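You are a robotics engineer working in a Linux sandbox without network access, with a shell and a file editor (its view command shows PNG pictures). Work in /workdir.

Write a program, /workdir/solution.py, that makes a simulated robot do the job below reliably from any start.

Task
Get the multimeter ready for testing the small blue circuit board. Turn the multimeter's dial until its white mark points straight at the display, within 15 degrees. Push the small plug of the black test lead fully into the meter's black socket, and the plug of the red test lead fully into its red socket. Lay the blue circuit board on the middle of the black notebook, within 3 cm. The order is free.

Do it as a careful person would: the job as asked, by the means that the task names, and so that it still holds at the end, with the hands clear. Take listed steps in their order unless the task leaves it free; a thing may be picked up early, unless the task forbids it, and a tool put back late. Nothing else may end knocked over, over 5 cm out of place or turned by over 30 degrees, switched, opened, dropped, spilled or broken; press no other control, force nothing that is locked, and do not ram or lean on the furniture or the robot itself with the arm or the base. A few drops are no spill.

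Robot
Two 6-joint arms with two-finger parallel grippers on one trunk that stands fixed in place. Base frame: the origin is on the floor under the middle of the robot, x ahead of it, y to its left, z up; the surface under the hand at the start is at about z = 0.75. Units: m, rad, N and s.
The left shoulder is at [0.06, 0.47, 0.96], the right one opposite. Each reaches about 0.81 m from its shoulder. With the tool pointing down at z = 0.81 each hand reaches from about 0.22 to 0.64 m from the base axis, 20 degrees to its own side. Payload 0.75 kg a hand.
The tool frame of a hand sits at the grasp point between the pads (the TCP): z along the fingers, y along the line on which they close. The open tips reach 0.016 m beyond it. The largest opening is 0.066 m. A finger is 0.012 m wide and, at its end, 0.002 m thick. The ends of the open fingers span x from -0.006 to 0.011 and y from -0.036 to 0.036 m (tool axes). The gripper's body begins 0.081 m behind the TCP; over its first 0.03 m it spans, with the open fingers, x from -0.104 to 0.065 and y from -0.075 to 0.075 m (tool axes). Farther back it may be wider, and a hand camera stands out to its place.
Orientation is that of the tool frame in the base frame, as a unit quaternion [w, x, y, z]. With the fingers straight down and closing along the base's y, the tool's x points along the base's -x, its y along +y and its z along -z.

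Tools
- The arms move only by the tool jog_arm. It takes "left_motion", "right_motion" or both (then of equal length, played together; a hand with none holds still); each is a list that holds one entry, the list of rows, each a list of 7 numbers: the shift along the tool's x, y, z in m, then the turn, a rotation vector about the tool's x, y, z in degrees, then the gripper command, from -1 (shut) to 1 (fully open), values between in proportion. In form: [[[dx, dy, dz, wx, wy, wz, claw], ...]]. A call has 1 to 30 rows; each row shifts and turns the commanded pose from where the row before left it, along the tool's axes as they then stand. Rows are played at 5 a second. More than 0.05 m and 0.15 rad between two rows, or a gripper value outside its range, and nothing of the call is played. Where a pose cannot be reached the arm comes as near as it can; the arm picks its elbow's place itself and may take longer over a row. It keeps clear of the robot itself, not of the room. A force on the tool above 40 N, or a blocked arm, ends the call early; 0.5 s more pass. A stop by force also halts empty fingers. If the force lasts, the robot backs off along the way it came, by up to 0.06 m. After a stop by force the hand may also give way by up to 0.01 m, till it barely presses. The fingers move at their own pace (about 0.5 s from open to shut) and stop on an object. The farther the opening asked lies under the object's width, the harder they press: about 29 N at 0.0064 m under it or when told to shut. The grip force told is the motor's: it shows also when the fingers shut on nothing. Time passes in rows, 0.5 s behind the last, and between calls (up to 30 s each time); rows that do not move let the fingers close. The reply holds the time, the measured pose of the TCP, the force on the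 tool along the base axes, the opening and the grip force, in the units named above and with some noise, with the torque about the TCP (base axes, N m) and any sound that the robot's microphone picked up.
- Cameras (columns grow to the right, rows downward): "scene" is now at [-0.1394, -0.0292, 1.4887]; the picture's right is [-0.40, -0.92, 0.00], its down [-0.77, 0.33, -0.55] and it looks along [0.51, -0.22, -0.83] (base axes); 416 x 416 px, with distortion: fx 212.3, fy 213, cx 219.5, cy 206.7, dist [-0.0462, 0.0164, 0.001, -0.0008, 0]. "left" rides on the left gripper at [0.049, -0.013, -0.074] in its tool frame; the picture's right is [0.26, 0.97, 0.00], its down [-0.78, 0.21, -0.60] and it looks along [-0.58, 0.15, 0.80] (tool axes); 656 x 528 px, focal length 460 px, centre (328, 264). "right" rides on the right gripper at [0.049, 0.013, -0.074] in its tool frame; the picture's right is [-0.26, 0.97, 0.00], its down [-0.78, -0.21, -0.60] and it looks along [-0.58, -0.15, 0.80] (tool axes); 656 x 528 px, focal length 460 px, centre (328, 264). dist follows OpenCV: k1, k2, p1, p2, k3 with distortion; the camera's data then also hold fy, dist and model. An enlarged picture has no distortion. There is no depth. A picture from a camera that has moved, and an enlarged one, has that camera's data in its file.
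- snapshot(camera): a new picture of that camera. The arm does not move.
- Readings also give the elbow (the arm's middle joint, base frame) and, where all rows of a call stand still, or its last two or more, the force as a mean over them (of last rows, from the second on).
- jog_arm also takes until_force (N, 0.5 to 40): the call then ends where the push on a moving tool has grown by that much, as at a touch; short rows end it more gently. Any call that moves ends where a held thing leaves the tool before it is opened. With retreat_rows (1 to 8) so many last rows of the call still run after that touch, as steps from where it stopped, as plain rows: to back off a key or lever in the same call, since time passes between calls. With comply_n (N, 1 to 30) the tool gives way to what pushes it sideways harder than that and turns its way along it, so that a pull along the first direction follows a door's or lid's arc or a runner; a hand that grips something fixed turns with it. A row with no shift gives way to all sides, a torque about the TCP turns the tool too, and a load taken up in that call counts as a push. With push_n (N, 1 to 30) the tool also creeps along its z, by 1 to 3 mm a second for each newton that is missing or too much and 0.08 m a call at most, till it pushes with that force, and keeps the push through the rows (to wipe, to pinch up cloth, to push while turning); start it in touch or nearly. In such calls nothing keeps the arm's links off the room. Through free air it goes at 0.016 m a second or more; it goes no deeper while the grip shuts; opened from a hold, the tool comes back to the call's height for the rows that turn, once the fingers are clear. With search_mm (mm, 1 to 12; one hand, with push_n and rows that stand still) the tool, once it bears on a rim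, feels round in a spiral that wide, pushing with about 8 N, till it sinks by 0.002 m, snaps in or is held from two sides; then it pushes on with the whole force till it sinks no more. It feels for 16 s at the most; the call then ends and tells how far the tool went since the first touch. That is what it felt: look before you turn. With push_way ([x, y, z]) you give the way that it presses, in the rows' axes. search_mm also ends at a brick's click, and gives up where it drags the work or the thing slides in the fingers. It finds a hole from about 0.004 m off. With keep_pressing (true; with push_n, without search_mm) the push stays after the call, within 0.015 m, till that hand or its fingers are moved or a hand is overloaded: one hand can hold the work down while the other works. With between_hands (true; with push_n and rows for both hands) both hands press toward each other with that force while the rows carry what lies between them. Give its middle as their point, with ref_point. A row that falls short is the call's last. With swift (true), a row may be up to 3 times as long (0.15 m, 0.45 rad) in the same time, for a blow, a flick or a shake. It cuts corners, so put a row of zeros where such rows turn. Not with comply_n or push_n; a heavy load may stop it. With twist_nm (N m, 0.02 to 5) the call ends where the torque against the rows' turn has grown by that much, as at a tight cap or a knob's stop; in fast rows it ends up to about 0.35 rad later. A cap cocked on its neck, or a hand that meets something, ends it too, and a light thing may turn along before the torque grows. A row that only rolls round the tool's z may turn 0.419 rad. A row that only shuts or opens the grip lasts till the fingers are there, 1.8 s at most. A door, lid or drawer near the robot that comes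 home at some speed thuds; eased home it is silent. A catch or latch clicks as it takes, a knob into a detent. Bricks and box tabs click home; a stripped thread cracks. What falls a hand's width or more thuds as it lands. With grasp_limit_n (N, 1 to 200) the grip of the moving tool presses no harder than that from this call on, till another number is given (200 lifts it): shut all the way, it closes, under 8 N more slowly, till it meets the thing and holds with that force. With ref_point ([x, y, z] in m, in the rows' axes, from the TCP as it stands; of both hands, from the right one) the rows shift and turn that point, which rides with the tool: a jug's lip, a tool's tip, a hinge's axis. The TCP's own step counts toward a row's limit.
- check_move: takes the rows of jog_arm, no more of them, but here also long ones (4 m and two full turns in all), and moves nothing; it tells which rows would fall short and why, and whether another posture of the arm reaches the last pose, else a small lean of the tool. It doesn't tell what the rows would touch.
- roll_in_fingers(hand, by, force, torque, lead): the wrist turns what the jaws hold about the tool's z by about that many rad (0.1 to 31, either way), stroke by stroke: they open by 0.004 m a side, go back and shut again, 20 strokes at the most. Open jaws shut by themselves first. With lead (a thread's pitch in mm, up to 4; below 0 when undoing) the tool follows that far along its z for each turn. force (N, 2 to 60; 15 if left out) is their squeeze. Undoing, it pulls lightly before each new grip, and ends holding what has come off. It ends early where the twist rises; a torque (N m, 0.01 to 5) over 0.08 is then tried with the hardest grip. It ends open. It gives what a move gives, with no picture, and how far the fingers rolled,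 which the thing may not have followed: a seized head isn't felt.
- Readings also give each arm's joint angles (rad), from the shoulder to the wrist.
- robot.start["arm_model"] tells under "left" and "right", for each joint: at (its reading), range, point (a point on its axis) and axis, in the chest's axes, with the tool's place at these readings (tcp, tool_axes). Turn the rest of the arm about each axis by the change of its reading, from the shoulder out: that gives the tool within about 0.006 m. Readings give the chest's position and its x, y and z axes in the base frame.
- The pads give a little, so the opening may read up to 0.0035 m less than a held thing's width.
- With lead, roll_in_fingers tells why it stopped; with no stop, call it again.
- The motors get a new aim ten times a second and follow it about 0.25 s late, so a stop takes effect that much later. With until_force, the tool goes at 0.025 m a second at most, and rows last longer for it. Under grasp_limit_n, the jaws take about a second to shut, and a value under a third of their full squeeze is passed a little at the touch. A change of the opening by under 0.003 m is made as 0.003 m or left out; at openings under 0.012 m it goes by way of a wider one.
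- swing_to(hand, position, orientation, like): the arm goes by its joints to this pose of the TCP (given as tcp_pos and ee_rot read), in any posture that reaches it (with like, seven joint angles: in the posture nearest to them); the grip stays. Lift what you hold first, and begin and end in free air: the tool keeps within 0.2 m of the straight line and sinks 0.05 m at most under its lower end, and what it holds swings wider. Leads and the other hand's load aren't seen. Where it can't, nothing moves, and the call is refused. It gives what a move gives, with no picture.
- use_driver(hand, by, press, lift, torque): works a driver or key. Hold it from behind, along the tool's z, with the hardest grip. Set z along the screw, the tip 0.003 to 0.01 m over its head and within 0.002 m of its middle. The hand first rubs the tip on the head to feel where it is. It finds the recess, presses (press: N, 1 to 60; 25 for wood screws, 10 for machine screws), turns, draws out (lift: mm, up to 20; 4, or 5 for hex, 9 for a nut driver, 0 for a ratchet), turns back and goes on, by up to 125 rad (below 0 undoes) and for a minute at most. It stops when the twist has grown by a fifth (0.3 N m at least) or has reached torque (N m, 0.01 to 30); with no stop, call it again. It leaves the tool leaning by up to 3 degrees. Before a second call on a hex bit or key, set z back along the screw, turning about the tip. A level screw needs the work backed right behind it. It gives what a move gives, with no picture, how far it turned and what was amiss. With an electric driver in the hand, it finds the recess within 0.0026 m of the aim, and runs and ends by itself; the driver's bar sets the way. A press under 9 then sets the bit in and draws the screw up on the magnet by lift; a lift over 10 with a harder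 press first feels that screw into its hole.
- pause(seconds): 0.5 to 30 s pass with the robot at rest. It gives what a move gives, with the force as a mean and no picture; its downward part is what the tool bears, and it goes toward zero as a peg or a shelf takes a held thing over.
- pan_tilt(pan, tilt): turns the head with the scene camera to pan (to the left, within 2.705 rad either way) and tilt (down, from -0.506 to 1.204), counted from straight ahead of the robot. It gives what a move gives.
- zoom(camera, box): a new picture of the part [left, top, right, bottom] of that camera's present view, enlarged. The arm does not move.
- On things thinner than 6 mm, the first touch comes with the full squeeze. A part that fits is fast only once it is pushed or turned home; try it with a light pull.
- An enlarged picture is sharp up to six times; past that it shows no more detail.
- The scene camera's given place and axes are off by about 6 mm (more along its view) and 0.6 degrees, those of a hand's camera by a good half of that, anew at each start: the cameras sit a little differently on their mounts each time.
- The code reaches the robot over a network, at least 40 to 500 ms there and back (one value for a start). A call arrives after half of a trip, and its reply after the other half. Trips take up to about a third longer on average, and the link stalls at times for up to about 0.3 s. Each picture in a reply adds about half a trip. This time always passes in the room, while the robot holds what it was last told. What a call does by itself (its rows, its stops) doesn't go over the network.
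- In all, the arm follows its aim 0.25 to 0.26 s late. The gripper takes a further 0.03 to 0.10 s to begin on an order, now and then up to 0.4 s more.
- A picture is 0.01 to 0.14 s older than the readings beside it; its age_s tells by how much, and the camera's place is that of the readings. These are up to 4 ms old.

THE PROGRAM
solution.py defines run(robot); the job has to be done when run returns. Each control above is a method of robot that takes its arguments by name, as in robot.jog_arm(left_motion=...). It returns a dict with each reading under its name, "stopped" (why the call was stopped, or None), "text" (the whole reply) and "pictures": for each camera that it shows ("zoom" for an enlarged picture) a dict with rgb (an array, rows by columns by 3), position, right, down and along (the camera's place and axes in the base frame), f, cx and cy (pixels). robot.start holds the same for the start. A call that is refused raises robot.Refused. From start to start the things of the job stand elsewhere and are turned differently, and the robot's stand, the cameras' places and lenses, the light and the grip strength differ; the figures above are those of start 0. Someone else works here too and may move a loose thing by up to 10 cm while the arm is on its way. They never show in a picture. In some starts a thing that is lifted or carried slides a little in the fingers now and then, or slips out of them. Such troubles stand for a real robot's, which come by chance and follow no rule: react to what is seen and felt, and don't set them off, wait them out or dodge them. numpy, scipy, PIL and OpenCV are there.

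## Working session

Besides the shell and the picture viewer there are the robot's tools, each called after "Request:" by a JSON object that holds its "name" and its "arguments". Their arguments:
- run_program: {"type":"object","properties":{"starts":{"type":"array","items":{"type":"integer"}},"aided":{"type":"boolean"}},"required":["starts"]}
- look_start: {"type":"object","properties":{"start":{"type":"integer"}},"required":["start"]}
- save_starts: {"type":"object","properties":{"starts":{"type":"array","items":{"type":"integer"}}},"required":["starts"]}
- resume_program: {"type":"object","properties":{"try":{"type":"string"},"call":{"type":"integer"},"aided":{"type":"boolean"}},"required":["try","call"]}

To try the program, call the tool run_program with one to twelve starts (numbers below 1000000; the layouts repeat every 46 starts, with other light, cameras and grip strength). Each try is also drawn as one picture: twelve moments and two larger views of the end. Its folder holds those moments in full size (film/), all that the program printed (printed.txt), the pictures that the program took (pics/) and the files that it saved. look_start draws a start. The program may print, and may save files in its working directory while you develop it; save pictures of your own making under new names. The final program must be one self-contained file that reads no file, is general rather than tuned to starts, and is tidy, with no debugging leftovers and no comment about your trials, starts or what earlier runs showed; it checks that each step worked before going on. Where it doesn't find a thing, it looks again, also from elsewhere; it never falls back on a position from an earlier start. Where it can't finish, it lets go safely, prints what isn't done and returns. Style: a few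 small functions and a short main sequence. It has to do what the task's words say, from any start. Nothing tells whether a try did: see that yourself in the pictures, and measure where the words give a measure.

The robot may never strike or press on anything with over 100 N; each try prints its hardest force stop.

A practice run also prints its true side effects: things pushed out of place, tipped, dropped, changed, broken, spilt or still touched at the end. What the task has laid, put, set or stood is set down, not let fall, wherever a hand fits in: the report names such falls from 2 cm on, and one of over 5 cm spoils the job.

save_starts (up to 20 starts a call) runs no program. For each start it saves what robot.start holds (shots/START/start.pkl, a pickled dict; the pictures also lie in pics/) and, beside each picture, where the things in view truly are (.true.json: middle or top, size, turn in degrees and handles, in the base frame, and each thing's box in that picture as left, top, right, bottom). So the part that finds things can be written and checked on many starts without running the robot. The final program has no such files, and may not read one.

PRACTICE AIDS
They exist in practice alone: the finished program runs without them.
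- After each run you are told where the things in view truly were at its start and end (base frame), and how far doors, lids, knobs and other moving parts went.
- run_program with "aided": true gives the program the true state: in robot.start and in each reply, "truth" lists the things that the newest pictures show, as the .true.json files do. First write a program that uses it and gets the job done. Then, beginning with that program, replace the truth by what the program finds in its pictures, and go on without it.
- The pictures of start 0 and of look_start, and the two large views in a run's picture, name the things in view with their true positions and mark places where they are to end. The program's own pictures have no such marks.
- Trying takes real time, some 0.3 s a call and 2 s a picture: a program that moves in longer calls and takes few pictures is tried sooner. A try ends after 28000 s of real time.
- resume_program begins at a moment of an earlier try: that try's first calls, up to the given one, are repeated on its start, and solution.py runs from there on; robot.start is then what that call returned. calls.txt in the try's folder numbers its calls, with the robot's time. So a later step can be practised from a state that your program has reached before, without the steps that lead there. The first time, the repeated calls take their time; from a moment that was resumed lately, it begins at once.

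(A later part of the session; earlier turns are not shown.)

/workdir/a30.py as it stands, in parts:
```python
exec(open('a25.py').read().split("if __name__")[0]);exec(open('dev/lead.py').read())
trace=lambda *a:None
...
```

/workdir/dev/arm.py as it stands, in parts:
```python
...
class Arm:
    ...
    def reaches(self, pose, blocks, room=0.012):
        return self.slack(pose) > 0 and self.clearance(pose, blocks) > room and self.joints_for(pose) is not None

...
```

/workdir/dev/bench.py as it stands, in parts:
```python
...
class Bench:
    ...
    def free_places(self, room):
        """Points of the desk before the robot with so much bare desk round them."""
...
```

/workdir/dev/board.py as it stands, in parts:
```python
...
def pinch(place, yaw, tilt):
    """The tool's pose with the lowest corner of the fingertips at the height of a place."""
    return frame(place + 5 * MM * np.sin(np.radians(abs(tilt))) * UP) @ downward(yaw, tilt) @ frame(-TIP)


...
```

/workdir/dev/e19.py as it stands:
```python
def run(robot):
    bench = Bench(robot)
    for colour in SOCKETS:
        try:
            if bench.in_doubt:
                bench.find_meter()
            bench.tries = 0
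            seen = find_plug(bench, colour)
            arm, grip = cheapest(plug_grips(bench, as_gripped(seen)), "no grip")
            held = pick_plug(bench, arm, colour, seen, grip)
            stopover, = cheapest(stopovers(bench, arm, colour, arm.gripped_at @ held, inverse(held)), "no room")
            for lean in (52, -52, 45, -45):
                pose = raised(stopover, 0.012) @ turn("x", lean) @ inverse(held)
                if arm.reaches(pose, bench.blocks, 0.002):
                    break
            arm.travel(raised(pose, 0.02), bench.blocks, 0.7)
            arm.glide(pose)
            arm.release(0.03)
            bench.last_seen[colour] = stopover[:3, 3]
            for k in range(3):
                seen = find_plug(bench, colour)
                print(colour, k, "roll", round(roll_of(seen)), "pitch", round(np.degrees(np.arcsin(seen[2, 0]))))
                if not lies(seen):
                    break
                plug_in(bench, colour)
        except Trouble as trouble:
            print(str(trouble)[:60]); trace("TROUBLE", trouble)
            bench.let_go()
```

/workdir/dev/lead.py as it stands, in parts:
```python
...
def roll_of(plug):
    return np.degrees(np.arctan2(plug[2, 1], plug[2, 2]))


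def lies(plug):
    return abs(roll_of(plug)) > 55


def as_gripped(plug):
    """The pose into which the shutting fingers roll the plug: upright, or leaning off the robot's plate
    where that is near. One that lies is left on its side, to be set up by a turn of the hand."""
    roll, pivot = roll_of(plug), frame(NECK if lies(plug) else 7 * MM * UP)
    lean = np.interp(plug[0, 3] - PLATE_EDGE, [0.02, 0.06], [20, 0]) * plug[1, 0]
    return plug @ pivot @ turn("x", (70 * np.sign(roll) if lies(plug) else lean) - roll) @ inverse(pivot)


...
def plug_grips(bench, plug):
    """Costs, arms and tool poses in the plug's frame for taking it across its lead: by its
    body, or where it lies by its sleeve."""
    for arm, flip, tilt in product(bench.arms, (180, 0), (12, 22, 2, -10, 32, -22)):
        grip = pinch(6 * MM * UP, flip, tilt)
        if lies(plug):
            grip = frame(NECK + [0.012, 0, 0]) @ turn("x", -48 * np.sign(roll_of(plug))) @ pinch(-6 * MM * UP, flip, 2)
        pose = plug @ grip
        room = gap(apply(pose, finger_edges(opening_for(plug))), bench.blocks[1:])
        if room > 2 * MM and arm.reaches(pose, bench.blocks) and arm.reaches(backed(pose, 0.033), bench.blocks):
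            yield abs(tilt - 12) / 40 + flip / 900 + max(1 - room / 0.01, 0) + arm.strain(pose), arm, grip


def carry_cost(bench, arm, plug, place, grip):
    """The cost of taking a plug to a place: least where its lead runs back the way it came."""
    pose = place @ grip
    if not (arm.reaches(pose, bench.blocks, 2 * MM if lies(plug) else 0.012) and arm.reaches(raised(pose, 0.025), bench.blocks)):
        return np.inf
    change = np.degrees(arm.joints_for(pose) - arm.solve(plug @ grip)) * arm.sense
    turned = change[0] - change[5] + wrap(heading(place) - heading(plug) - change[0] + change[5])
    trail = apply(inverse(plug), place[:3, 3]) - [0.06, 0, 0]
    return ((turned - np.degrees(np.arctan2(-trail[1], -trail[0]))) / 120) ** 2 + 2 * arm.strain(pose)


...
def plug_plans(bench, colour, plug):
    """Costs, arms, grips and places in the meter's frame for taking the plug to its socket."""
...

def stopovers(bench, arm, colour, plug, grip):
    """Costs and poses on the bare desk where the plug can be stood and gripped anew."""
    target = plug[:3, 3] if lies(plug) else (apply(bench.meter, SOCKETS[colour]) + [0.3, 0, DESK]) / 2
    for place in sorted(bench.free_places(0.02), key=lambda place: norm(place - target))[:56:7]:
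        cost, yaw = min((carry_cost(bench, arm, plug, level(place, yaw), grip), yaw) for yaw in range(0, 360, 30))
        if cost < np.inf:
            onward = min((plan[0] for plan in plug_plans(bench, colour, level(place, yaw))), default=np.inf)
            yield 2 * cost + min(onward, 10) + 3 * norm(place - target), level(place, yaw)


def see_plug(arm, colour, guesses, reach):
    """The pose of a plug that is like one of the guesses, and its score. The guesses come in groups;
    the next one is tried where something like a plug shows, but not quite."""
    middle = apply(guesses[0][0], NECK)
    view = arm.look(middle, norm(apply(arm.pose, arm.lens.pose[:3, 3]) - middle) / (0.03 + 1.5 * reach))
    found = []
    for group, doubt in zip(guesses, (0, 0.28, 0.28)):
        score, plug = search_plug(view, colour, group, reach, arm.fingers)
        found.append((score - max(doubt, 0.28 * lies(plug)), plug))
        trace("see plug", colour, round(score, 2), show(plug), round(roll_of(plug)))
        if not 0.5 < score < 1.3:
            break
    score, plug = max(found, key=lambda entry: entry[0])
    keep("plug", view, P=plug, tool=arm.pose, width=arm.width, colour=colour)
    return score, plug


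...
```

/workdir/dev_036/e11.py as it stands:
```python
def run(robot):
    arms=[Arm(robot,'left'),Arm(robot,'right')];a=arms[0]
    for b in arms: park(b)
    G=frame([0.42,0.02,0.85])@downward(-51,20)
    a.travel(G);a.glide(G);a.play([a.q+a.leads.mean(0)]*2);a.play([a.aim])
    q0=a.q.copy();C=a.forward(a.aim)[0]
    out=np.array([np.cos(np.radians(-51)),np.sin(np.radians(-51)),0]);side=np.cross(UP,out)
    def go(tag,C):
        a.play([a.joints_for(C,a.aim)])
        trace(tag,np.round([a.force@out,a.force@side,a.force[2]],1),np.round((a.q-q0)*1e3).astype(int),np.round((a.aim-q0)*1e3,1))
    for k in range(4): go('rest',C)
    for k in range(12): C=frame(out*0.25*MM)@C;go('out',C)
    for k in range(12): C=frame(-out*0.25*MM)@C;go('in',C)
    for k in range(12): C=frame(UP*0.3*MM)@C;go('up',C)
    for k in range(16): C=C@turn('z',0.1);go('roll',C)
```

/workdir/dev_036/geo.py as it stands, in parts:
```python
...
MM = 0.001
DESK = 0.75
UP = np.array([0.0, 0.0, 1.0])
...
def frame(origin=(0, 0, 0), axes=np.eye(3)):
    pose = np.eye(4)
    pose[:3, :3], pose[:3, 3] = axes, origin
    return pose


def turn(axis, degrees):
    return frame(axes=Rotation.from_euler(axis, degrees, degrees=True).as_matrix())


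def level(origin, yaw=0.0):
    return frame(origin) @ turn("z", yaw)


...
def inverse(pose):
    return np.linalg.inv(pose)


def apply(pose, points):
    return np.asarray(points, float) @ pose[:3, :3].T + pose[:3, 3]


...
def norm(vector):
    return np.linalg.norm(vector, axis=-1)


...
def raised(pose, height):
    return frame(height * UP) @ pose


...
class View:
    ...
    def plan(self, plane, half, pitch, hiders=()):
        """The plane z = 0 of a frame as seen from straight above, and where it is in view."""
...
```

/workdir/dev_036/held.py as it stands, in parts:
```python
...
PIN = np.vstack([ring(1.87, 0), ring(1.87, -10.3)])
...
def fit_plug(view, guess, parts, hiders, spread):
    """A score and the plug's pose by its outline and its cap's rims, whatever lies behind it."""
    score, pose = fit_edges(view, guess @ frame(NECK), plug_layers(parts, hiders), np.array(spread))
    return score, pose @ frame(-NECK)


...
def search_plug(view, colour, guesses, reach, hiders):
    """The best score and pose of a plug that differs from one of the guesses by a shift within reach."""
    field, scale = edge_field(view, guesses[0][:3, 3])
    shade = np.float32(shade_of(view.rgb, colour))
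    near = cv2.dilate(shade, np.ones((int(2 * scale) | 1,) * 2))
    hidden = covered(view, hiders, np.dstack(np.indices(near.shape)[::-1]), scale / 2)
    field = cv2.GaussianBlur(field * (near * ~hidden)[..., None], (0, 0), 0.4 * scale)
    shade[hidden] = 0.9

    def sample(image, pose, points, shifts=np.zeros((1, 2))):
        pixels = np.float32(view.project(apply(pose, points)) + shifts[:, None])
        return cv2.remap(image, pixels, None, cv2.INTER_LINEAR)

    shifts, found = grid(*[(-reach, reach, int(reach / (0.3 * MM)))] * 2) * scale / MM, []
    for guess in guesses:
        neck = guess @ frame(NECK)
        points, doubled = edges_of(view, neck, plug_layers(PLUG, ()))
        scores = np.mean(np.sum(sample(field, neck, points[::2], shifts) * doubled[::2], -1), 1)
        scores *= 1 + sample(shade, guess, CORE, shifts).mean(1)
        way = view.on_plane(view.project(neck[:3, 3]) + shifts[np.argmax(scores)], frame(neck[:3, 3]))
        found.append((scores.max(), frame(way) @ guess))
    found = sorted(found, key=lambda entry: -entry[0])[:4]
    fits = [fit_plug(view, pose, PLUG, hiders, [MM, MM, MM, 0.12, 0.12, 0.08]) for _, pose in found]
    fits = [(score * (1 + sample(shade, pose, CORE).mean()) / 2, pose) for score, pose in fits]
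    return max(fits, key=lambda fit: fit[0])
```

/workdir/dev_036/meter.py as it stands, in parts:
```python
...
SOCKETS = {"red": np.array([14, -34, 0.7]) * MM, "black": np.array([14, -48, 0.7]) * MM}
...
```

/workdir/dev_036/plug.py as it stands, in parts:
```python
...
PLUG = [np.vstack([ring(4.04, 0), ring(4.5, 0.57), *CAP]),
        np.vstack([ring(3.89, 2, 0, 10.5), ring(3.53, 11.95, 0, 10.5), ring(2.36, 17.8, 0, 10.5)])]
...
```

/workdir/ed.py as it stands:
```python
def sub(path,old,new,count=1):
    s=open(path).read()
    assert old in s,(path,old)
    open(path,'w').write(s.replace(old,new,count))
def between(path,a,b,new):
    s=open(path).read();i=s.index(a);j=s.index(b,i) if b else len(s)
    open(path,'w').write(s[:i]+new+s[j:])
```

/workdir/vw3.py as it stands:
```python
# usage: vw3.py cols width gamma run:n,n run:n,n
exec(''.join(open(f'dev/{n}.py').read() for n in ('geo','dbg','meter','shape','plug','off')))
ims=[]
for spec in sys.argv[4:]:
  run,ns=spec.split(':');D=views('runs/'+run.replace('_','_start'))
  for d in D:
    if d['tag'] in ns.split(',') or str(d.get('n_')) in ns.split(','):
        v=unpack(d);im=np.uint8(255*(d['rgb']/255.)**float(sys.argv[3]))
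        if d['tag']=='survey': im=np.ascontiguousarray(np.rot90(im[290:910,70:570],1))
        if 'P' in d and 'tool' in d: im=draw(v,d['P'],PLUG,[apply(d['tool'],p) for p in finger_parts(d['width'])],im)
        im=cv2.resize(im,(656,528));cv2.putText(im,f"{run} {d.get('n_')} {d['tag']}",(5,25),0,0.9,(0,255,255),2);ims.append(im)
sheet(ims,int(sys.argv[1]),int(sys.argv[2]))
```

Request:
{"name": "run_program", "arguments": {"starts": [3,7,12,2], "aided": true}}

```text
start 3: the program ran to its end; ended at 191 s after 84 calls; force stops 0; side effects: none; picture: runs/038_start3/film.png
truly, at the start (base frame, m): range dial middle [0.28, -0.019, 0.78], turned to 45.0 degrees (shut 0.0, open 270.0); test lead plug middle [0.408, -0.117, 0.758], turned 94.0 degrees; multimeter middle [0.276, -0.019, 0.763], turned 95.0 degrees; salvaged circuit board middle [0.39, -0.036, 0.754], turned -16.0 degrees; notebook middle [0.56, -0.13, 0.756], turned -90.0 degrees; spare circuit board middle [0.37, -0.24, 0.754], turned -90.0 degrees; test probe middle [0.292, -0.26, 0.755], turned -89.0 degrees; glass fuse middle [0.492, -0.303, 0.757], turned -98.0 degrees; ruler middle [0.426, -0.36, 0.751], turned -90.0 degrees; blown fuse middle [0.532, -0.304, 0.757], turned -88.0 degrees; test lead middle [0.285, -0.018, 0.758]; glass fuse middle [0.572, -0.305, 0.757], turned -78.0 degrees; test probe middle [0.348, 0.19, 0.755], turned -90.0 degrees; parts tray middle [0.535, -0.37, 0.758], turned -92.0 degrees; test lead middle [0.285, 0.225, 0.753]; power resistor middle [0.53, -0.41, 0.758], turned -89.0 degrees
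truly, at the end (base frame, m): range dial middle [0.28, -0.019, 0.78], turned to 45.0 degrees (shut 0.0, open 270.0); test lead plug middle [0.41, -0.117, 0.758], turned 93.0 degrees; multimeter middle [0.276, -0.019, 0.763], turned 95.0 degrees; test lead plug middle [0.224, 0.094, 0.758], turned -93.0 degrees; salvaged circuit board middle [0.39, -0.036, 0.754], turned -16.0 degrees; notebook middle [0.56, -0.13, 0.756], turned -90.0 degrees; spare circuit board middle [0.37, -0.24, 0.754], turned -90.0 degrees; test lead middle [0.287, -0.017, 0.758]; test probe middle [0.292, -0.26, 0.755], turned -89.0 degrees; screw tray middle [0.525, 0.05, 0.756], turned -94.0 degrees; glass fuse middle [0.492, -0.303, 0.757], turned -98.0 degrees; blown fuse middle [0.532, -0.304, 0.757], turned -88.0 degrees; ruler middle [0.426, -0.36, 0.751], turned -90.0 degrees; test lead middle [0.285, 0.225, 0.753]; battery cover middle [0.65, 0.04, 0.752], turned -78.0 degrees; test probe middle [0.348, 0.19, 0.755], turned -90.0 degrees
truly, parts that move: range dial turns from 0 (shut) to 270 (open) degrees: 45 at the start, 45 to 45 on the way, 45 at the end
a place is out of the left arm's reach
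a place is out of the right arm's reach

start 7: the program ran to its end; ended at 246 s after 112 calls; force stops 0; side effects: none; picture: runs/038_start7/film.png
truly, at the start (base frame, m): range dial middle [0.364, -0.011, 0.78], turned to 45.0 degrees (shut 0.0, open 270.0); multimeter middle [0.36, -0.011, 0.763], turned 96.0 degrees; salvaged circuit board middle [0.307, -0.092, 0.754], turned -103.0 degrees; notebook middle [0.561, -0.112, 0.756], turned 84.0 degrees; test lead middle [0.297, 0.233, 0.754]; test probe middle [0.35, 0.24, 0.756], turned -90.0 degrees; small battery middle [0.479, 0.188, 0.759], turned -78.0 degrees; case screw middle [0.502, 0.107, 0.756], turned 50.0 degrees; test probe middle [0.292, -0.21, 0.755], turned -89.0 degrees; case screw middle [0.516, 0.097, 0.756], turned -50.0 degrees; spare circuit board middle [0.37, -0.19, 0.754], turned -90.0 degrees; small battery middle [0.461, 0.246, 0.759], turned -87.0 degrees; screw tray middle [0.525, 0.1, 0.756], turned -94.0 degrees; case screw middle [0.529, 0.106, 0.756], turned 5.0 degrees; small battery middle [0.524, 0.189, 0.759], turned -98.0 degrees; case screw middle [0.544, 0.094, 0.756], turned -10.0 degrees
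truly, at the end (base frame, m): range dial middle [0.364, -0.011, 0.78], turned to 45.0 degrees (shut 0.0, open 270.0); test lead plug middle [0.269, 0.027, 0.758], turned -16.0 degrees; multimeter middle [0.36, -0.011, 0.763], turned 96.0 degrees; test lead plug middle [0.344, 0.105, 0.756], turned -46.0 degrees; salvaged circuit board middle [0.307, -0.092, 0.754], turned -103.0 degrees; notebook middle [0.561, -0.112, 0.756], turned 84.0 degrees; test lead middle [0.18, 0.007, 0.695]; test lead middle [0.308, 0.227, 0.753]; test probe middle [0.292, -0.21, 0.755], turned -89.0 degrees; test probe middle [0.348, 0.24, 0.755], turned -90.0 degrees; spare circuit board middle [0.37, -0.19, 0.754], turned -90.0 degrees; case screw middle [0.502, 0.107, 0.756], turned 50.0 degrees; case screw middle [0.516, 0.097, 0.756], turned -50.0 degrees; small battery middle [0.479, 0.188, 0.759], turned -78.0 degrees; steel parts dish middle [0.3, -0.43, 0.771], turned -90.0 degrees; screw tray middle [0.525, 0.1, 0.756], turned -94.0 degrees
truly, parts that move: range dial turns from 0 (shut) to 270 (open) degrees: 45 at the start, 45 to 45 on the way, 45 at the end; computer power button slides from 0 (shut) to 2 (open) mm: -0 at the start, -0 to -0 on the way, -0 at the end
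the red plug was not found
a place is out of the left arm's reach

start 12: the program ran to its end; ended at 158 s after 80 calls; force stops 0; side effects: none; picture: runs/038_start12/film.png
truly, at the start (base frame, m): range dial middle [0.442, -0.011, 0.78], turned to 45.0 degrees (shut 0.0, open 270.0); test lead plug middle [0.391, -0.122, 0.757], turned 53.0 degrees; multimeter middle [0.442, -0.007, 0.763], turned -1.0 degrees; test lead plug middle [0.297, 0.095, 0.757], turned 104.0 degrees; salvaged circuit board middle [0.435, -0.119, 0.754], turned 0.0 degrees; notebook middle [0.64, -0.118, 0.756], turned 94.0 degrees; test probe middle [0.342, -0.26, 0.755], turned -90.0 degrees; spare circuit board middle [0.42, -0.24, 0.754], turned -90.0 degrees; test lead middle [0.323, -0.005, 0.753]; test lead middle [0.351, 0.17, 0.752]; ruler middle [0.476, -0.36, 0.751], turned -90.0 degrees; glass fuse middle [0.542, -0.303, 0.757], turned -98.0 degrees; test probe middle [0.402, 0.19, 0.755], turned -90.0 degrees; blown fuse middle [0.582, -0.304, 0.757], turned -88.0 degrees; steel parts dish middle [0.35, -0.48, 0.771], turned -90.0 degrees; power resistor middle [0.536, -0.408, 0.758], turned -84.0 degrees
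truly, at the end (base frame, m): range dial middle [0.442, -0.011, 0.78], turned to 45.0 degrees (shut 0.0, open 270.0); test lead plug middle [0.39, -0.123, 0.757], turned 52.0 degrees; multimeter middle [0.442, -0.007, 0.763], turned -1.0 degrees; salvaged circuit board middle [0.435, -0.119, 0.754], turned 0.0 degrees; notebook middle [0.64, -0.118, 0.756], turned 94.0 degrees; spare circuit board middle [0.42, -0.24, 0.754], turned -90.0 degrees; test lead middle [0.323, -0.006, 0.753]; test probe middle [0.342, -0.26, 0.755], turned -90.0 degrees; case screw middle [0.566, 0.047, 0.756], turned -50.0 degrees; case screw middle [0.552, 0.057, 0.756], turned 50.0 degrees; screw tray middle [0.575, 0.05, 0.756], turned -94.0 degrees; case screw middle [0.579, 0.056, 0.756], turned 5.0 degrees; case screw middle [0.593, 0.044, 0.756], turned -10.0 degrees; ruler middle [0.476, -0.36, 0.751], turned -90.0 degrees; small battery middle [0.529, 0.138, 0.759], turned -78.0 degrees; test lead middle [0.351, 0.17, 0.752]
truly, parts that move: range dial turns from 0 (shut) to 270 (open) degrees: 45 at the start, 45 to 45 on the way, 45 at the end
a place is out of the left arm's reach
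a place is out of the right arm's reach

start 2: the program ran to its end; ended at 514 s after 201 calls; force stops 0; side effects: none; picture: runs/038_start2/film.png
truly, at the start (base frame, m): range dial middle [0.366, -0.05, 0.78], turned to 45.0 degrees (shut 0.0, open 270.0); multimeter middle [0.37, -0.05, 0.763], turned -90.0 degrees; salvaged circuit board middle [0.346, -0.128, 0.754], turned 168.0 degrees; notebook middle [0.603, -0.176, 0.756], turned -180.0 degrees; test probe middle [0.352, 0.14, 0.755], turned -90.0 degrees; test lead middle [0.296, 0.144, 0.752]; small battery middle [0.479, 0.088, 0.759], turned -78.0 degrees; small battery middle [0.461, 0.146, 0.759], turned -87.0 degrees; test lead middle [0.279, -0.054, 0.754]; case screw middle [0.502, 0.008, 0.756], turned 50.0 degrees; small battery middle [0.495, 0.145, 0.759], turned -91.0 degrees; glass fuse middle [0.492, -0.352, 0.757], turned -98.0 degrees; small battery middle [0.524, 0.089, 0.759], turned -98.0 degrees; battery tray middle [0.51, 0.12, 0.758], turned -88.0 degrees; spare circuit board middle [0.37, -0.29, 0.754], turned -90.0 degrees; case screw middle [0.516, -0.003, 0.756], turned -50.0 degrees
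truly, at the end (base frame, m): range dial middle [0.366, -0.05, 0.78], turned to 45.0 degrees (shut 0.0, open 270.0); multimeter middle [0.37, -0.05, 0.763], turned -90.0 degrees; test lead plug middle [0.298, 0.114, 0.756], turned 126.0 degrees; salvaged circuit board middle [0.346, -0.128, 0.754], turned 168.0 degrees; notebook middle [0.603, -0.176, 0.756], turned -180.0 degrees; test probe middle [0.288, -0.31, 0.755], turned -90.0 degrees; spare circuit board middle [0.37, -0.29, 0.754], turned -90.0 degrees; ruler middle [0.426, -0.41, 0.751], turned -90.0 degrees; test lead middle [0.312, -0.069, 0.753]; glass fuse middle [0.492, -0.352, 0.757], turned -98.0 degrees; steel parts dish middle [0.3, -0.53, 0.771], turned -90.0 degrees; test lead middle [0.301, 0.174, 0.755]; parts tray middle [0.535, -0.42, 0.758], turned -92.0 degrees; test probe middle [0.352, 0.14, 0.755], turned -90.0 degrees; plastic jug middle [0.384, 0.587, 0.818], turned -10.0 degrees; computer tower middle [0.602, 0.364, 0.935], turned -89.0 degrees
truly, parts that move: range dial turns from 0 (shut) to 270 (open) degrees: 45 at the start, 45 to 45 on the way, 45 at the end
the red plug was not found
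black 0 roll -84 pitch -15
the black plug was not found
```

```bash
cd /workdir; for s in 7 2; do echo == $s; grep 'see plug\|TROUBLE\|PLAN\|plug shut\|keep.*plug' runs/038_start$s/log.txt | cut -c1-130 | head -60; done
```

```text
== 7
see plug red 1.69 [283.  181.8 751.6] yaw -89.1 z [-0.004 -0.01   1.   ] 0
keep 7 plug
see plug red 1.75 [284.1 183.7 750.9] yaw -89.0 z [-0.008 -0.008  1.   ] 0
keep 8 plug
see plug red 1.91 [283.9 183.6 750.7] yaw -88.7 z [-0.006 -0.006  1.   ] 0
keep 9 plug
plug shut None [283.9 183.9 773.6] yaw 91.4 z [ 0.005 -0.207 -0.978] [-0.2  0.2  5. ] [0.22, 0.32, -0.11] 0.0077 33.4 []
see plug red 0.43 [353.  101.7 748.7] yaw 39.0 z [-0.076  0.147  0.986] -9
keep 11 plug
see plug red 0.55 [351.8 284.7 750.6] yaw 88.2 z [-0.479  0.017  0.878] -29
see plug red 1.12 [336.  295.4 755.6] yaw -71.0 z [0.787 0.193 0.586] -54
see plug red 0.48 [363.  258.8 756.6] yaw -92.7 z [-0.979  0.049 -0.197] 101
keep 13 plug
see plug red 0.43 [320.  105.4 747.1] yaw 64.1 z [-0.028  0.067  0.997] -3
keep 18 plug
TROUBLE the red plug was not found
see plug black 1.75 [282.7  34.6 752.7] yaw 165.2 z [-0.193 -0.013  0.981] -4
keep 21 plug
see plug black 1.67 [284.9  31.5 752.5] yaw 165.6 z [-0.186 -0.005  0.983] -3
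keep 22 plug
see plug black 1.83 [285.   31.4 752.5] yaw 165.4 z [-0.184 -0.003  0.983] -3
keep 23 plug
plug shut None [282.9  31.3 775.6] yaw -14.8 z [-0.03   0.003 -1.   ] [ 2.2 -5.9  7.5] [0.38, 0.2, -0.05] 0.0078 32.8 []
TROUBLE a place is out of the left arm's reach
== 2
see plug red 1.51 [228.7  65.4 751.7] yaw -46.2 z [-0.009 -0.015  1.   ] 1
keep 7 plug
see plug red 1.43 [230.3  65.2 750.9] yaw -46.6 z [-0.019 -0.017  1.   ] 1
keep 8 plug
see plug red 1.91 [229.6  65.2 750.6] yaw -46.6 z [-0.017 -0.021  1.   ] 2
keep 9 plug
plug shut None [230.7  65.5 773.3] yaw -47.4 z [-0.191  0.114 -0.975] [-2.6  5.2  5.8] [-0.18, -0.17, 0.07] 0.0077 31.2 []
see plug red 0.42 [306.7 118.7 751.5] yaw -64.2 z [-0.241 -0.117  0.963] 16
keep 11 plug
see plug red 0.49 [357.  139.9 749.3] yaw -83.4 z [-0.273 -0.025  0.962] 16
keep 13 plug
see plug red 0.53 [356.2 173.7 751.2] yaw 88.9 z [-0.493 -0.026  0.87 ] -29
see plug red 0.89 [339.6 191.4 755.3] yaw -71.9 z [0.822 0.219 0.525] -58
see plug red 0.97 [363.5 183.4 759.1] yaw 92.5 z [-0.88  -0.048 -0.472] -118
keep 14 plug
TROUBLE the red plug was not found
see plug black 1.63 [ 375.  -223.8  751.8] yaw 113.4 z [-0.006  0.004  1.   ] 0
keep 21 plug
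see plug black 1.75 [ 375.8 -226.1  751.5] yaw 113.4 z [ 0.003 -0.002  1.   ] 0
keep 22 plug
see plug black 2.02 [ 375.8 -226.4  751.6] yaw 113.3 z [ 0.    -0.001  1.   ] 0
keep 23 plug
plug shut None [ 376.2 -226.5  775.7] yaw -66.2 z [-0.085  0.195 -0.977] [3.5 0.3 7.2] [-0.2, 0.35, 0.13] 0.0077 31.2 []
see plug black 0.56 [ 412.  -153.   750.2] yaw -119.5 z [-0.018  0.079  0.997] 3
see plug black 0.83 [ 408.1 -141.2  749. ] yaw -120.3 z [ 0.621 -0.51   0.595] -53
see plug black 1.5 [ 406.4 -141.   753.6] yaw -122.3 z [ 0.827 -0.553  0.1  ] -84
keep 25 plug
see plug black 0.69 [ 410.4 -155.8  749. ] yaw -121.0 z [0.092 0.301 0.949] 4
see plug black 0.65 [ 408.7 -142.2  751.3] yaw -113.3 z [ 0.379 -0.423  0.823] -31
see plug black 1.31 [ 406.2 -141.   753.8] yaw -123.7 z [ 0.82  -0.561  0.116] -83
keep 26 plug
see plug black 0.5 [ 293.5 -322.4  749.7] yaw 93.3 z [ 0.028 -0.063  0.998] 1
keep 28 plug
see plug black 0.66 [ 295.7 -267.3  747.6] yaw 88.9 z [-0.11   0.172  0.979] -6
see plug black 0.41 [ 301.4 -261.8  751.9] yaw -101.4 z [-0.546  0.107  0.831] 34
keep 29 plug
PLAN black 0.0 right flip 359 tilt 1 swing LYING
see plug black 1.99 [ 408.  -142.1  755.1] yaw -122.7 z [ 0.841 -0.54   0.001] -90
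keep 30 plug
see plug black 1.82 [ 408.3 -140.8  754. ] yaw -122.9 z [ 0.839 -0.544 -0.001] -90
keep 31 plug
plug shut None [ 414.6 -157.9  767. ] yaw 58.3 z [-0.498 -0.082 -0.863] [-11.3  -8.    6.6] [0.18, -0.18, -0.11] 0.0059 31.3 []
see plug black 0.63 [ 471.4 -143.1  750.9] yaw 178.2 z [ 0.286 -0.116  0.951] -6
see plug black 1.09 [ 447.5 -139.2  749.8] yaw -12.3 z [0.096 0.64  0.763] -40
see plug black 0.63 [ 452.2 -144.   753.7] yaw -18.5 z [0.319 0.947 0.029] -88
keep 36 plug
see plug black 0.5 [274.2  39.8 750.5] yaw -70.9 z [-0.084 -0.101  0.991] 6
keep 38 plug
see plug black 0.5 [ 295.5 -322.4  748.5] yaw 91.8 z [-0.076 -0.062  0.995] -4
see plug black 0.54 [ 286.1 -323.1  752.6] yaw 89.2 z [ 0.674 -0.003  0.739] 42
see plug black 1.1 [ 284.2 -334.3  753.6] yaw 86.3 z [ 0.983 -0.074  0.167] 80
keep 39 plug
see plug black 0.62 [ 295.8 -267.   747.8] yaw 88.2 z [-0.15   0.102  0.983] -9
see plug black 0.44 [ 301.6 -263.5  753.9] yaw -102.6 z [-0.58   0.241  0.778] 38
keep 40 plug
TROUBLE the black plug was not found
```

```bash
cd /workdir; python3 vw3.py 4 420 0.7 038_7:11,13,18 038_2:11,14,25,31,32,33,34,35,36,39
```

```text
(no output)
```

View /workdir/pics/m.png

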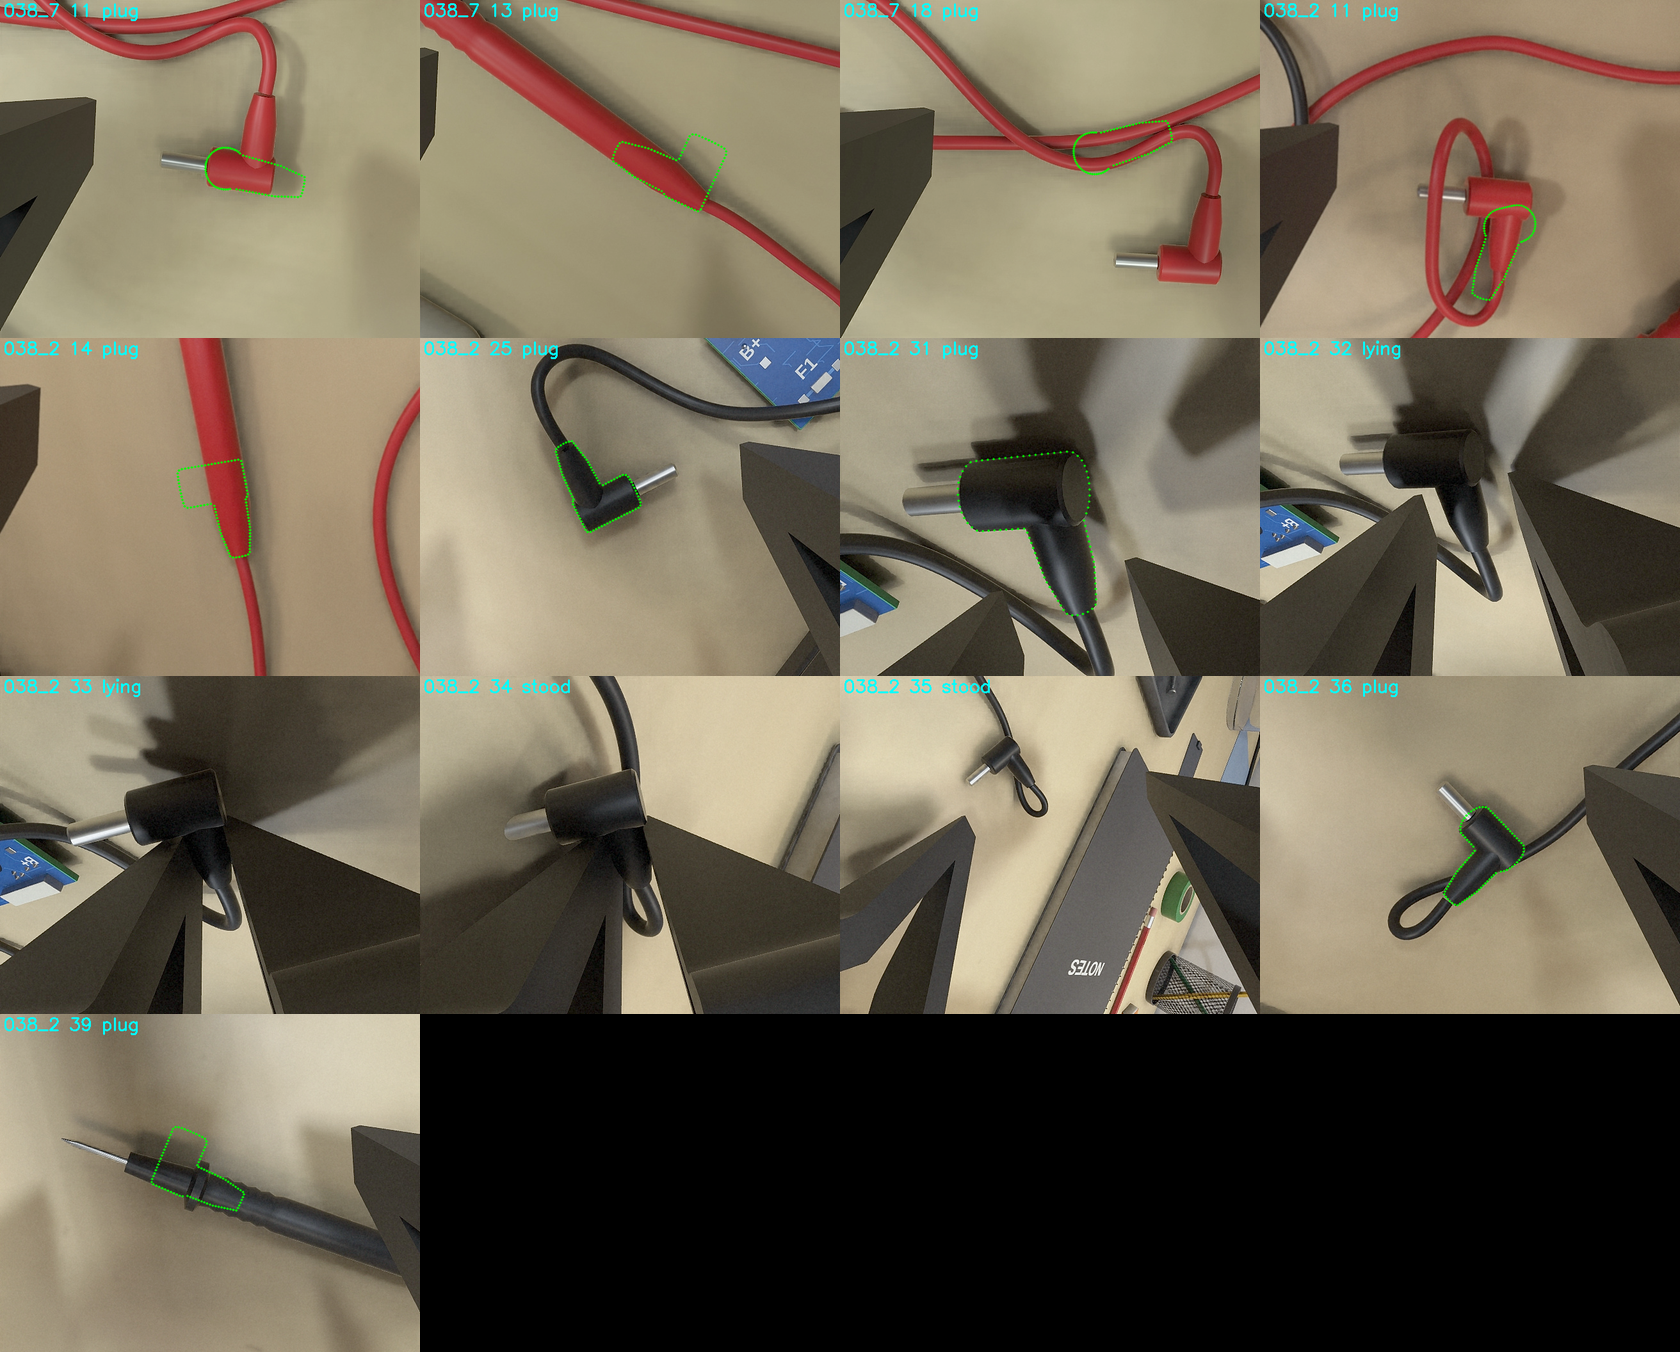

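```bash
cd /workdir; cat > /tmp/e.py <<'EOF'
from ed import *
p='dev/lead.py'
sub(p,'(70 * np.sign(roll) if lies(plug) else lean)','(90 * np.sign(roll) if lies(plug) else lean)')
sub(p,'''turn("x", -48 * np.sign(roll_of(plug))) @ pinch(-6 * MM * UP, flip, 2)''','''turn("x", -roll_of(plug)) @ pinch(-5 * MM * UP, flip, 2)''')
sub(p,'''arm.reaches(pose, bench.blocks, 2 * MM if lies(plug) else 0.012)''','''arm.reaches(pose, bench.blocks, 0 if lies(plug) else 0.012)''')
between(p,'def stopovers(','def see_plug','''def stopovers(bench, arm, colour, plug, grip):
    """Costs and poses on the bare desk where the plug can be stood and gripped anew. For one that lay,
    the hand leans sideways and as low as its body allows."""
    target = plug[:3, 3] if lies(plug) else (apply(bench.meter, SOCKETS[colour]) + [0.3, 0, DESK]) / 2
    stance = frame(0.04 * UP) @ turn("x", 0.2 * roll_of(plug)) if lies(plug) else np.eye(4)
    for place in sorted(bench.free_places(0.02), key=lambda place: norm(place - target))[:56:7]:
        cost, yaw = min((carry_cost(bench, arm, plug, level(place, yaw) @ stance, grip), yaw) for yaw in range(0, 360, 30))
        if cost < np.inf:
            onward = min((plan[0] for plan in plug_plans(bench, colour, level(place, yaw))), default=np.inf)
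            yield 2 * cost + min(onward, 10) + 3 * norm(place - target), level(place, yaw) @ stance


''')
sub(p,'''        found.append((score - max(doubt, 0.28 * lies(plug)), plug))''','''        found.append((score - max(doubt, 0.28 * lies(plug)), plug))''')
sub(p,'''        if not 0.5 < score < 1.3:
            break''','''        if score > 1.3:
            break''')
sub('dev/held.py','''fit_plug(view, pose, PLUG, hiders, [MM''','''fit_plug(view, pose, PLUG + [PIN] * int(lies(pose)), hiders, [MM''')
p='dev/e19.py'
sub(p,'''            for lean in (52, -52, 45, -45):
                pose = raised(stopover, 0.012) @ turn("x", lean) @ inverse(held)
                if arm.reaches(pose, bench.blocks, 0.002):
                    break''','''            for spin, lean in product((0, 30, -30, 60, -60, 90, -90), (52, -52)):
                pose = raised(stopover, 0.014) @ turn("z", spin) @ turn("x", lean) @ inverse(held)
                if arm.reaches(pose, bench.blocks, 0.0) and arm.reaches(raised(pose, 0.02), bench.blocks, 0.0):
                    break''')
sub(p,"for k in range(3):","for k in range(4):")
EOF
python3 /tmp/e.py; ./mk.sh xlib.py e19.py
```

```text
(no output)
```

Request:
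{"name": "run_program", "arguments": {"starts": [3,7,12,2], "aided": true}}

```text
start 3: the program ran to its end; ended at 298 s after 114 calls; force stops 0; side effects: none; picture: runs/039_start3/film.png
truly, at the start (base frame, m): range dial middle [0.28, -0.019, 0.78], turned to 45.0 degrees (shut 0.0, open 270.0); test lead plug middle [0.408, -0.117, 0.758], turned 94.0 degrees; multimeter middle [0.276, -0.019, 0.763], turned 95.0 degrees; salvaged circuit board middle [0.39, -0.036, 0.754], turned -16.0 degrees; notebook middle [0.56, -0.13, 0.756], turned -90.0 degrees; spare circuit board middle [0.37, -0.24, 0.754], turned -90.0 degrees; test probe middle [0.292, -0.26, 0.755], turned -89.0 degrees; glass fuse middle [0.492, -0.303, 0.757], turned -98.0 degrees; ruler middle [0.426, -0.36, 0.751], turned -90.0 degrees; blown fuse middle [0.532, -0.304, 0.757], turned -88.0 degrees; test lead middle [0.285, -0.018, 0.758]; glass fuse middle [0.572, -0.305, 0.757], turned -78.0 degrees; test probe middle [0.348, 0.19, 0.755], turned -90.0 degrees; parts tray middle [0.535, -0.37, 0.758], turned -92.0 degrees; test lead middle [0.285, 0.225, 0.753]; power resistor middle [0.53, -0.41, 0.758], turned -89.0 degrees
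truly, at the end (base frame, m): range dial middle [0.28, -0.019, 0.78], turned to 45.0 degrees (shut 0.0, open 270.0); test lead plug middle [0.335, -0.149, 0.756], turned 54.0 degrees; multimeter middle [0.276, -0.019, 0.763], turned 95.0 degrees; salvaged circuit board middle [0.39, -0.036, 0.754], turned -16.0 degrees; notebook middle [0.56, -0.13, 0.756], turned -90.0 degrees; test probe middle [0.292, -0.26, 0.755], turned -89.0 degrees; spare circuit board middle [0.37, -0.24, 0.754], turned -90.0 degrees; ruler middle [0.426, -0.36, 0.751], turned -90.0 degrees; steel parts dish middle [0.3, -0.48, 0.771], turned -90.0 degrees; glass fuse middle [0.492, -0.303, 0.757], turned -98.0 degrees; test lead middle [0.284, 0.227, 0.753]; power resistor middle [0.486, -0.408, 0.758], turned -84.0 degrees; test probe middle [0.348, 0.19, 0.755], turned -90.0 degrees; blown fuse middle [0.532, -0.304, 0.757], turned -88.0 degrees; test lead middle [0.277, -0.022, 0.758]; parts tray middle [0.535, -0.37, 0.758], turned -92.0 degrees
truly, parts that move: range dial turns from 0 (shut) to 270 (open) degrees: 45 at the start, 45 to 45 on the way, 45 at the end
a place is out of the left arm's reach
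the black plug was not found

start 7: the program ran to its end; ended at 210 s after 96 calls; force stops 0; side effects: none; picture: runs/039_start7/film.png
truly, at the start (base frame, m): range dial middle [0.364, -0.011, 0.78], turned to 45.0 degrees (shut 0.0, open 270.0); multimeter middle [0.36, -0.011, 0.763], turned 96.0 degrees; salvaged circuit board middle [0.307, -0.092, 0.754], turned -103.0 degrees; notebook middle [0.561, -0.112, 0.756], turned 84.0 degrees; test lead middle [0.297, 0.233, 0.754]; test probe middle [0.35, 0.24, 0.756], turned -90.0 degrees; small battery middle [0.479, 0.188, 0.759], turned -78.0 degrees; case screw middle [0.502, 0.107, 0.756], turned 50.0 degrees; test probe middle [0.292, -0.21, 0.755], turned -89.0 degrees; case screw middle [0.516, 0.097, 0.756], turned -50.0 degrees; spare circuit board middle [0.37, -0.19, 0.754], turned -90.0 degrees; small battery middle [0.461, 0.246, 0.759], turned -87.0 degrees; screw tray middle [0.525, 0.1, 0.756], turned -94.0 degrees; case screw middle [0.529, 0.106, 0.756], turned 5.0 degrees; small battery middle [0.524, 0.189, 0.759], turned -98.0 degrees; case screw middle [0.544, 0.094, 0.756], turned -10.0 degrees
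truly, at the end (base frame, m): range dial middle [0.364, -0.011, 0.78], turned to 45.0 degrees (shut 0.0, open 270.0); test lead plug middle [0.378, 0.116, 0.759], turned -57.0 degrees; multimeter middle [0.36, -0.011, 0.763], turned 96.0 degrees; test lead plug middle [0.347, 0.085, 0.756], turned -48.0 degrees; salvaged circuit board middle [0.307, -0.092, 0.754], turned -103.0 degrees; notebook middle [0.561, -0.112, 0.756], turned 84.0 degrees; small battery middle [0.479, 0.188, 0.759], turned -78.0 degrees; case screw middle [0.502, 0.107, 0.756], turned 50.0 degrees; test probe middle [0.348, 0.24, 0.755], turned -90.0 degrees; test lead middle [0.316, 0.239, 0.754]; screw tray middle [0.525, 0.1, 0.756], turned -94.0 degrees; small battery middle [0.461, 0.246, 0.759], turned -87.0 degrees; case screw middle [0.529, 0.106, 0.756], turned 5.0 degrees; small battery middle [0.524, 0.189, 0.759], turned -98.0 degrees; battery tray middle [0.51, 0.22, 0.758], turned -88.0 degrees; case screw middle [0.544, 0.094, 0.756], turned -10.0 degrees
truly, parts that move: range dial turns from 0 (shut) to 270 (open) degrees: 45 at the start, 45 to 45 on the way, 45 at the end; computer power button slides from 0 (shut) to 2 (open) mm: -0 at the start, -0 to -0 on the way, -0 at the end
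red 0 roll 88 pitch 3
there is no room for a plug
black 0 roll -54 pitch 6

start 12: the program ran to its end; ended at 249 s after 106 calls; force stops 0; side effects: none; picture: runs/039_start12/film.png
truly, at the start (base frame, m): range dial middle [0.442, -0.011, 0.78], turned to 45.0 degrees (shut 0.0, open 270.0); test lead plug middle [0.391, -0.122, 0.757], turned 53.0 degrees; multimeter middle [0.442, -0.007, 0.763], turned -1.0 degrees; test lead plug middle [0.297, 0.095, 0.757], turned 104.0 degrees; salvaged circuit board middle [0.435, -0.119, 0.754], turned 0.0 degrees; notebook middle [0.64, -0.118, 0.756], turned 94.0 degrees; test probe middle [0.342, -0.26, 0.755], turned -90.0 degrees; spare circuit board middle [0.42, -0.24, 0.754], turned -90.0 degrees; test lead middle [0.323, -0.005, 0.753]; test lead middle [0.351, 0.17, 0.752]; ruler middle [0.476, -0.36, 0.751], turned -90.0 degrees; glass fuse middle [0.542, -0.303, 0.757], turned -98.0 degrees; test probe middle [0.402, 0.19, 0.755], turned -90.0 degrees; blown fuse middle [0.582, -0.304, 0.757], turned -88.0 degrees; steel parts dish middle [0.35, -0.48, 0.771], turned -90.0 degrees; power resistor middle [0.536, -0.408, 0.758], turned -84.0 degrees
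truly, at the end (base frame, m): range dial middle [0.442, -0.011, 0.78], turned to 45.0 degrees (shut 0.0, open 270.0); test lead plug middle [0.322, -0.127, 0.757], turned 169.0 degrees; multimeter middle [0.442, -0.007, 0.763], turned -1.0 degrees; test lead plug middle [0.413, 0.124, 0.757], turned 84.0 degrees; salvaged circuit board middle [0.435, -0.119, 0.754], turned 0.0 degrees; notebook middle [0.64, -0.118, 0.756], turned 94.0 degrees; test probe middle [0.342, -0.26, 0.755], turned -90.0 degrees; spare circuit board middle [0.42, -0.24, 0.754], turned -90.0 degrees; steel parts dish middle [0.35, -0.48, 0.771], turned -90.0 degrees; ruler middle [0.476, -0.36, 0.751], turned -90.0 degrees; test lead middle [0.366, 0.179, 0.753]; test probe middle [0.402, 0.19, 0.755], turned -90.0 degrees; power resistor middle [0.536, -0.408, 0.758], turned -84.0 degrees; test lead middle [0.325, -0.012, 0.753]; parts tray middle [0.585, -0.37, 0.758], turned -92.0 degrees; small battery middle [0.511, 0.196, 0.759], turned -87.0 degrees
truly, parts that move: range dial turns from 0 (shut) to 270 (open) degrees: 45 at the start, 45 to 45 on the way, 45 at the end
red 0 roll 0 pitch -7
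the black plug was not found

start 2: the program ran to its end; ended at 210 s after 82 calls; force stops 0; side effects: none; picture: runs/039_start2/film.png
truly, at the start (base frame, m): range dial middle [0.366, -0.05, 0.78], turned to 45.0 degrees (shut 0.0, open 270.0); multimeter middle [0.37, -0.05, 0.763], turned -90.0 degrees; salvaged circuit board middle [0.346, -0.128, 0.754], turned 168.0 degrees; notebook middle [0.603, -0.176, 0.756], turned -180.0 degrees; test probe middle [0.352, 0.14, 0.755], turned -90.0 degrees; test lead middle [0.296, 0.144, 0.752]; small battery middle [0.479, 0.088, 0.759], turned -78.0 degrees; small battery middle [0.461, 0.146, 0.759], turned -87.0 degrees; test lead middle [0.279, -0.054, 0.754]; case screw middle [0.502, 0.008, 0.756], turned 50.0 degrees; small battery middle [0.495, 0.145, 0.759], turned -91.0 degrees; glass fuse middle [0.492, -0.352, 0.757], turned -98.0 degrees; small battery middle [0.524, 0.089, 0.759], turned -98.0 degrees; battery tray middle [0.51, 0.12, 0.758], turned -88.0 degrees; spare circuit board middle [0.37, -0.29, 0.754], turned -90.0 degrees; case screw middle [0.516, -0.003, 0.756], turned -50.0 degrees
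truly, at the end (base frame, m): range dial middle [0.37, -0.043, 0.78], turned to 45.0 degrees (shut 0.0, open 270.0); test lead plug middle [0.335, -0.211, 0.757], turned 154.0 degrees; multimeter middle [0.374, -0.043, 0.763], turned -90.0 degrees; salvaged circuit board middle [0.346, -0.128, 0.754], turned 168.0 degrees; notebook middle [0.603, -0.176, 0.756], turned -180.0 degrees; spare circuit board middle [0.37, -0.29, 0.754], turned -90.0 degrees; test probe middle [0.288, -0.31, 0.755], turned -90.0 degrees; test lead middle [0.291, -0.065, 0.753]; ruler middle [0.426, -0.41, 0.751], turned -90.0 degrees; screw tray middle [0.525, 0.0, 0.756], turned -94.0 degrees; parts tray middle [0.535, -0.42, 0.758], turned -92.0 degrees; test lead middle [0.301, 0.17, 0.753]; test probe middle [0.352, 0.14, 0.755], turned -90.0 degrees; steel parts dish middle [0.3, -0.53, 0.771], turned -90.0 degrees; plastic jug middle [0.384, 0.587, 0.818], turned -10.0 degrees; computer tower middle [0.601, 0.367, 0.935], turned -90.0 degrees
truly, parts that move: range dial turns from 0 (shut) to 270 (open) degrees: 45 at the start, 45 to 45 on the way, 45 at the end
red 0 roll -21 pitch 4
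black 0 roll -9 pitch -13
```

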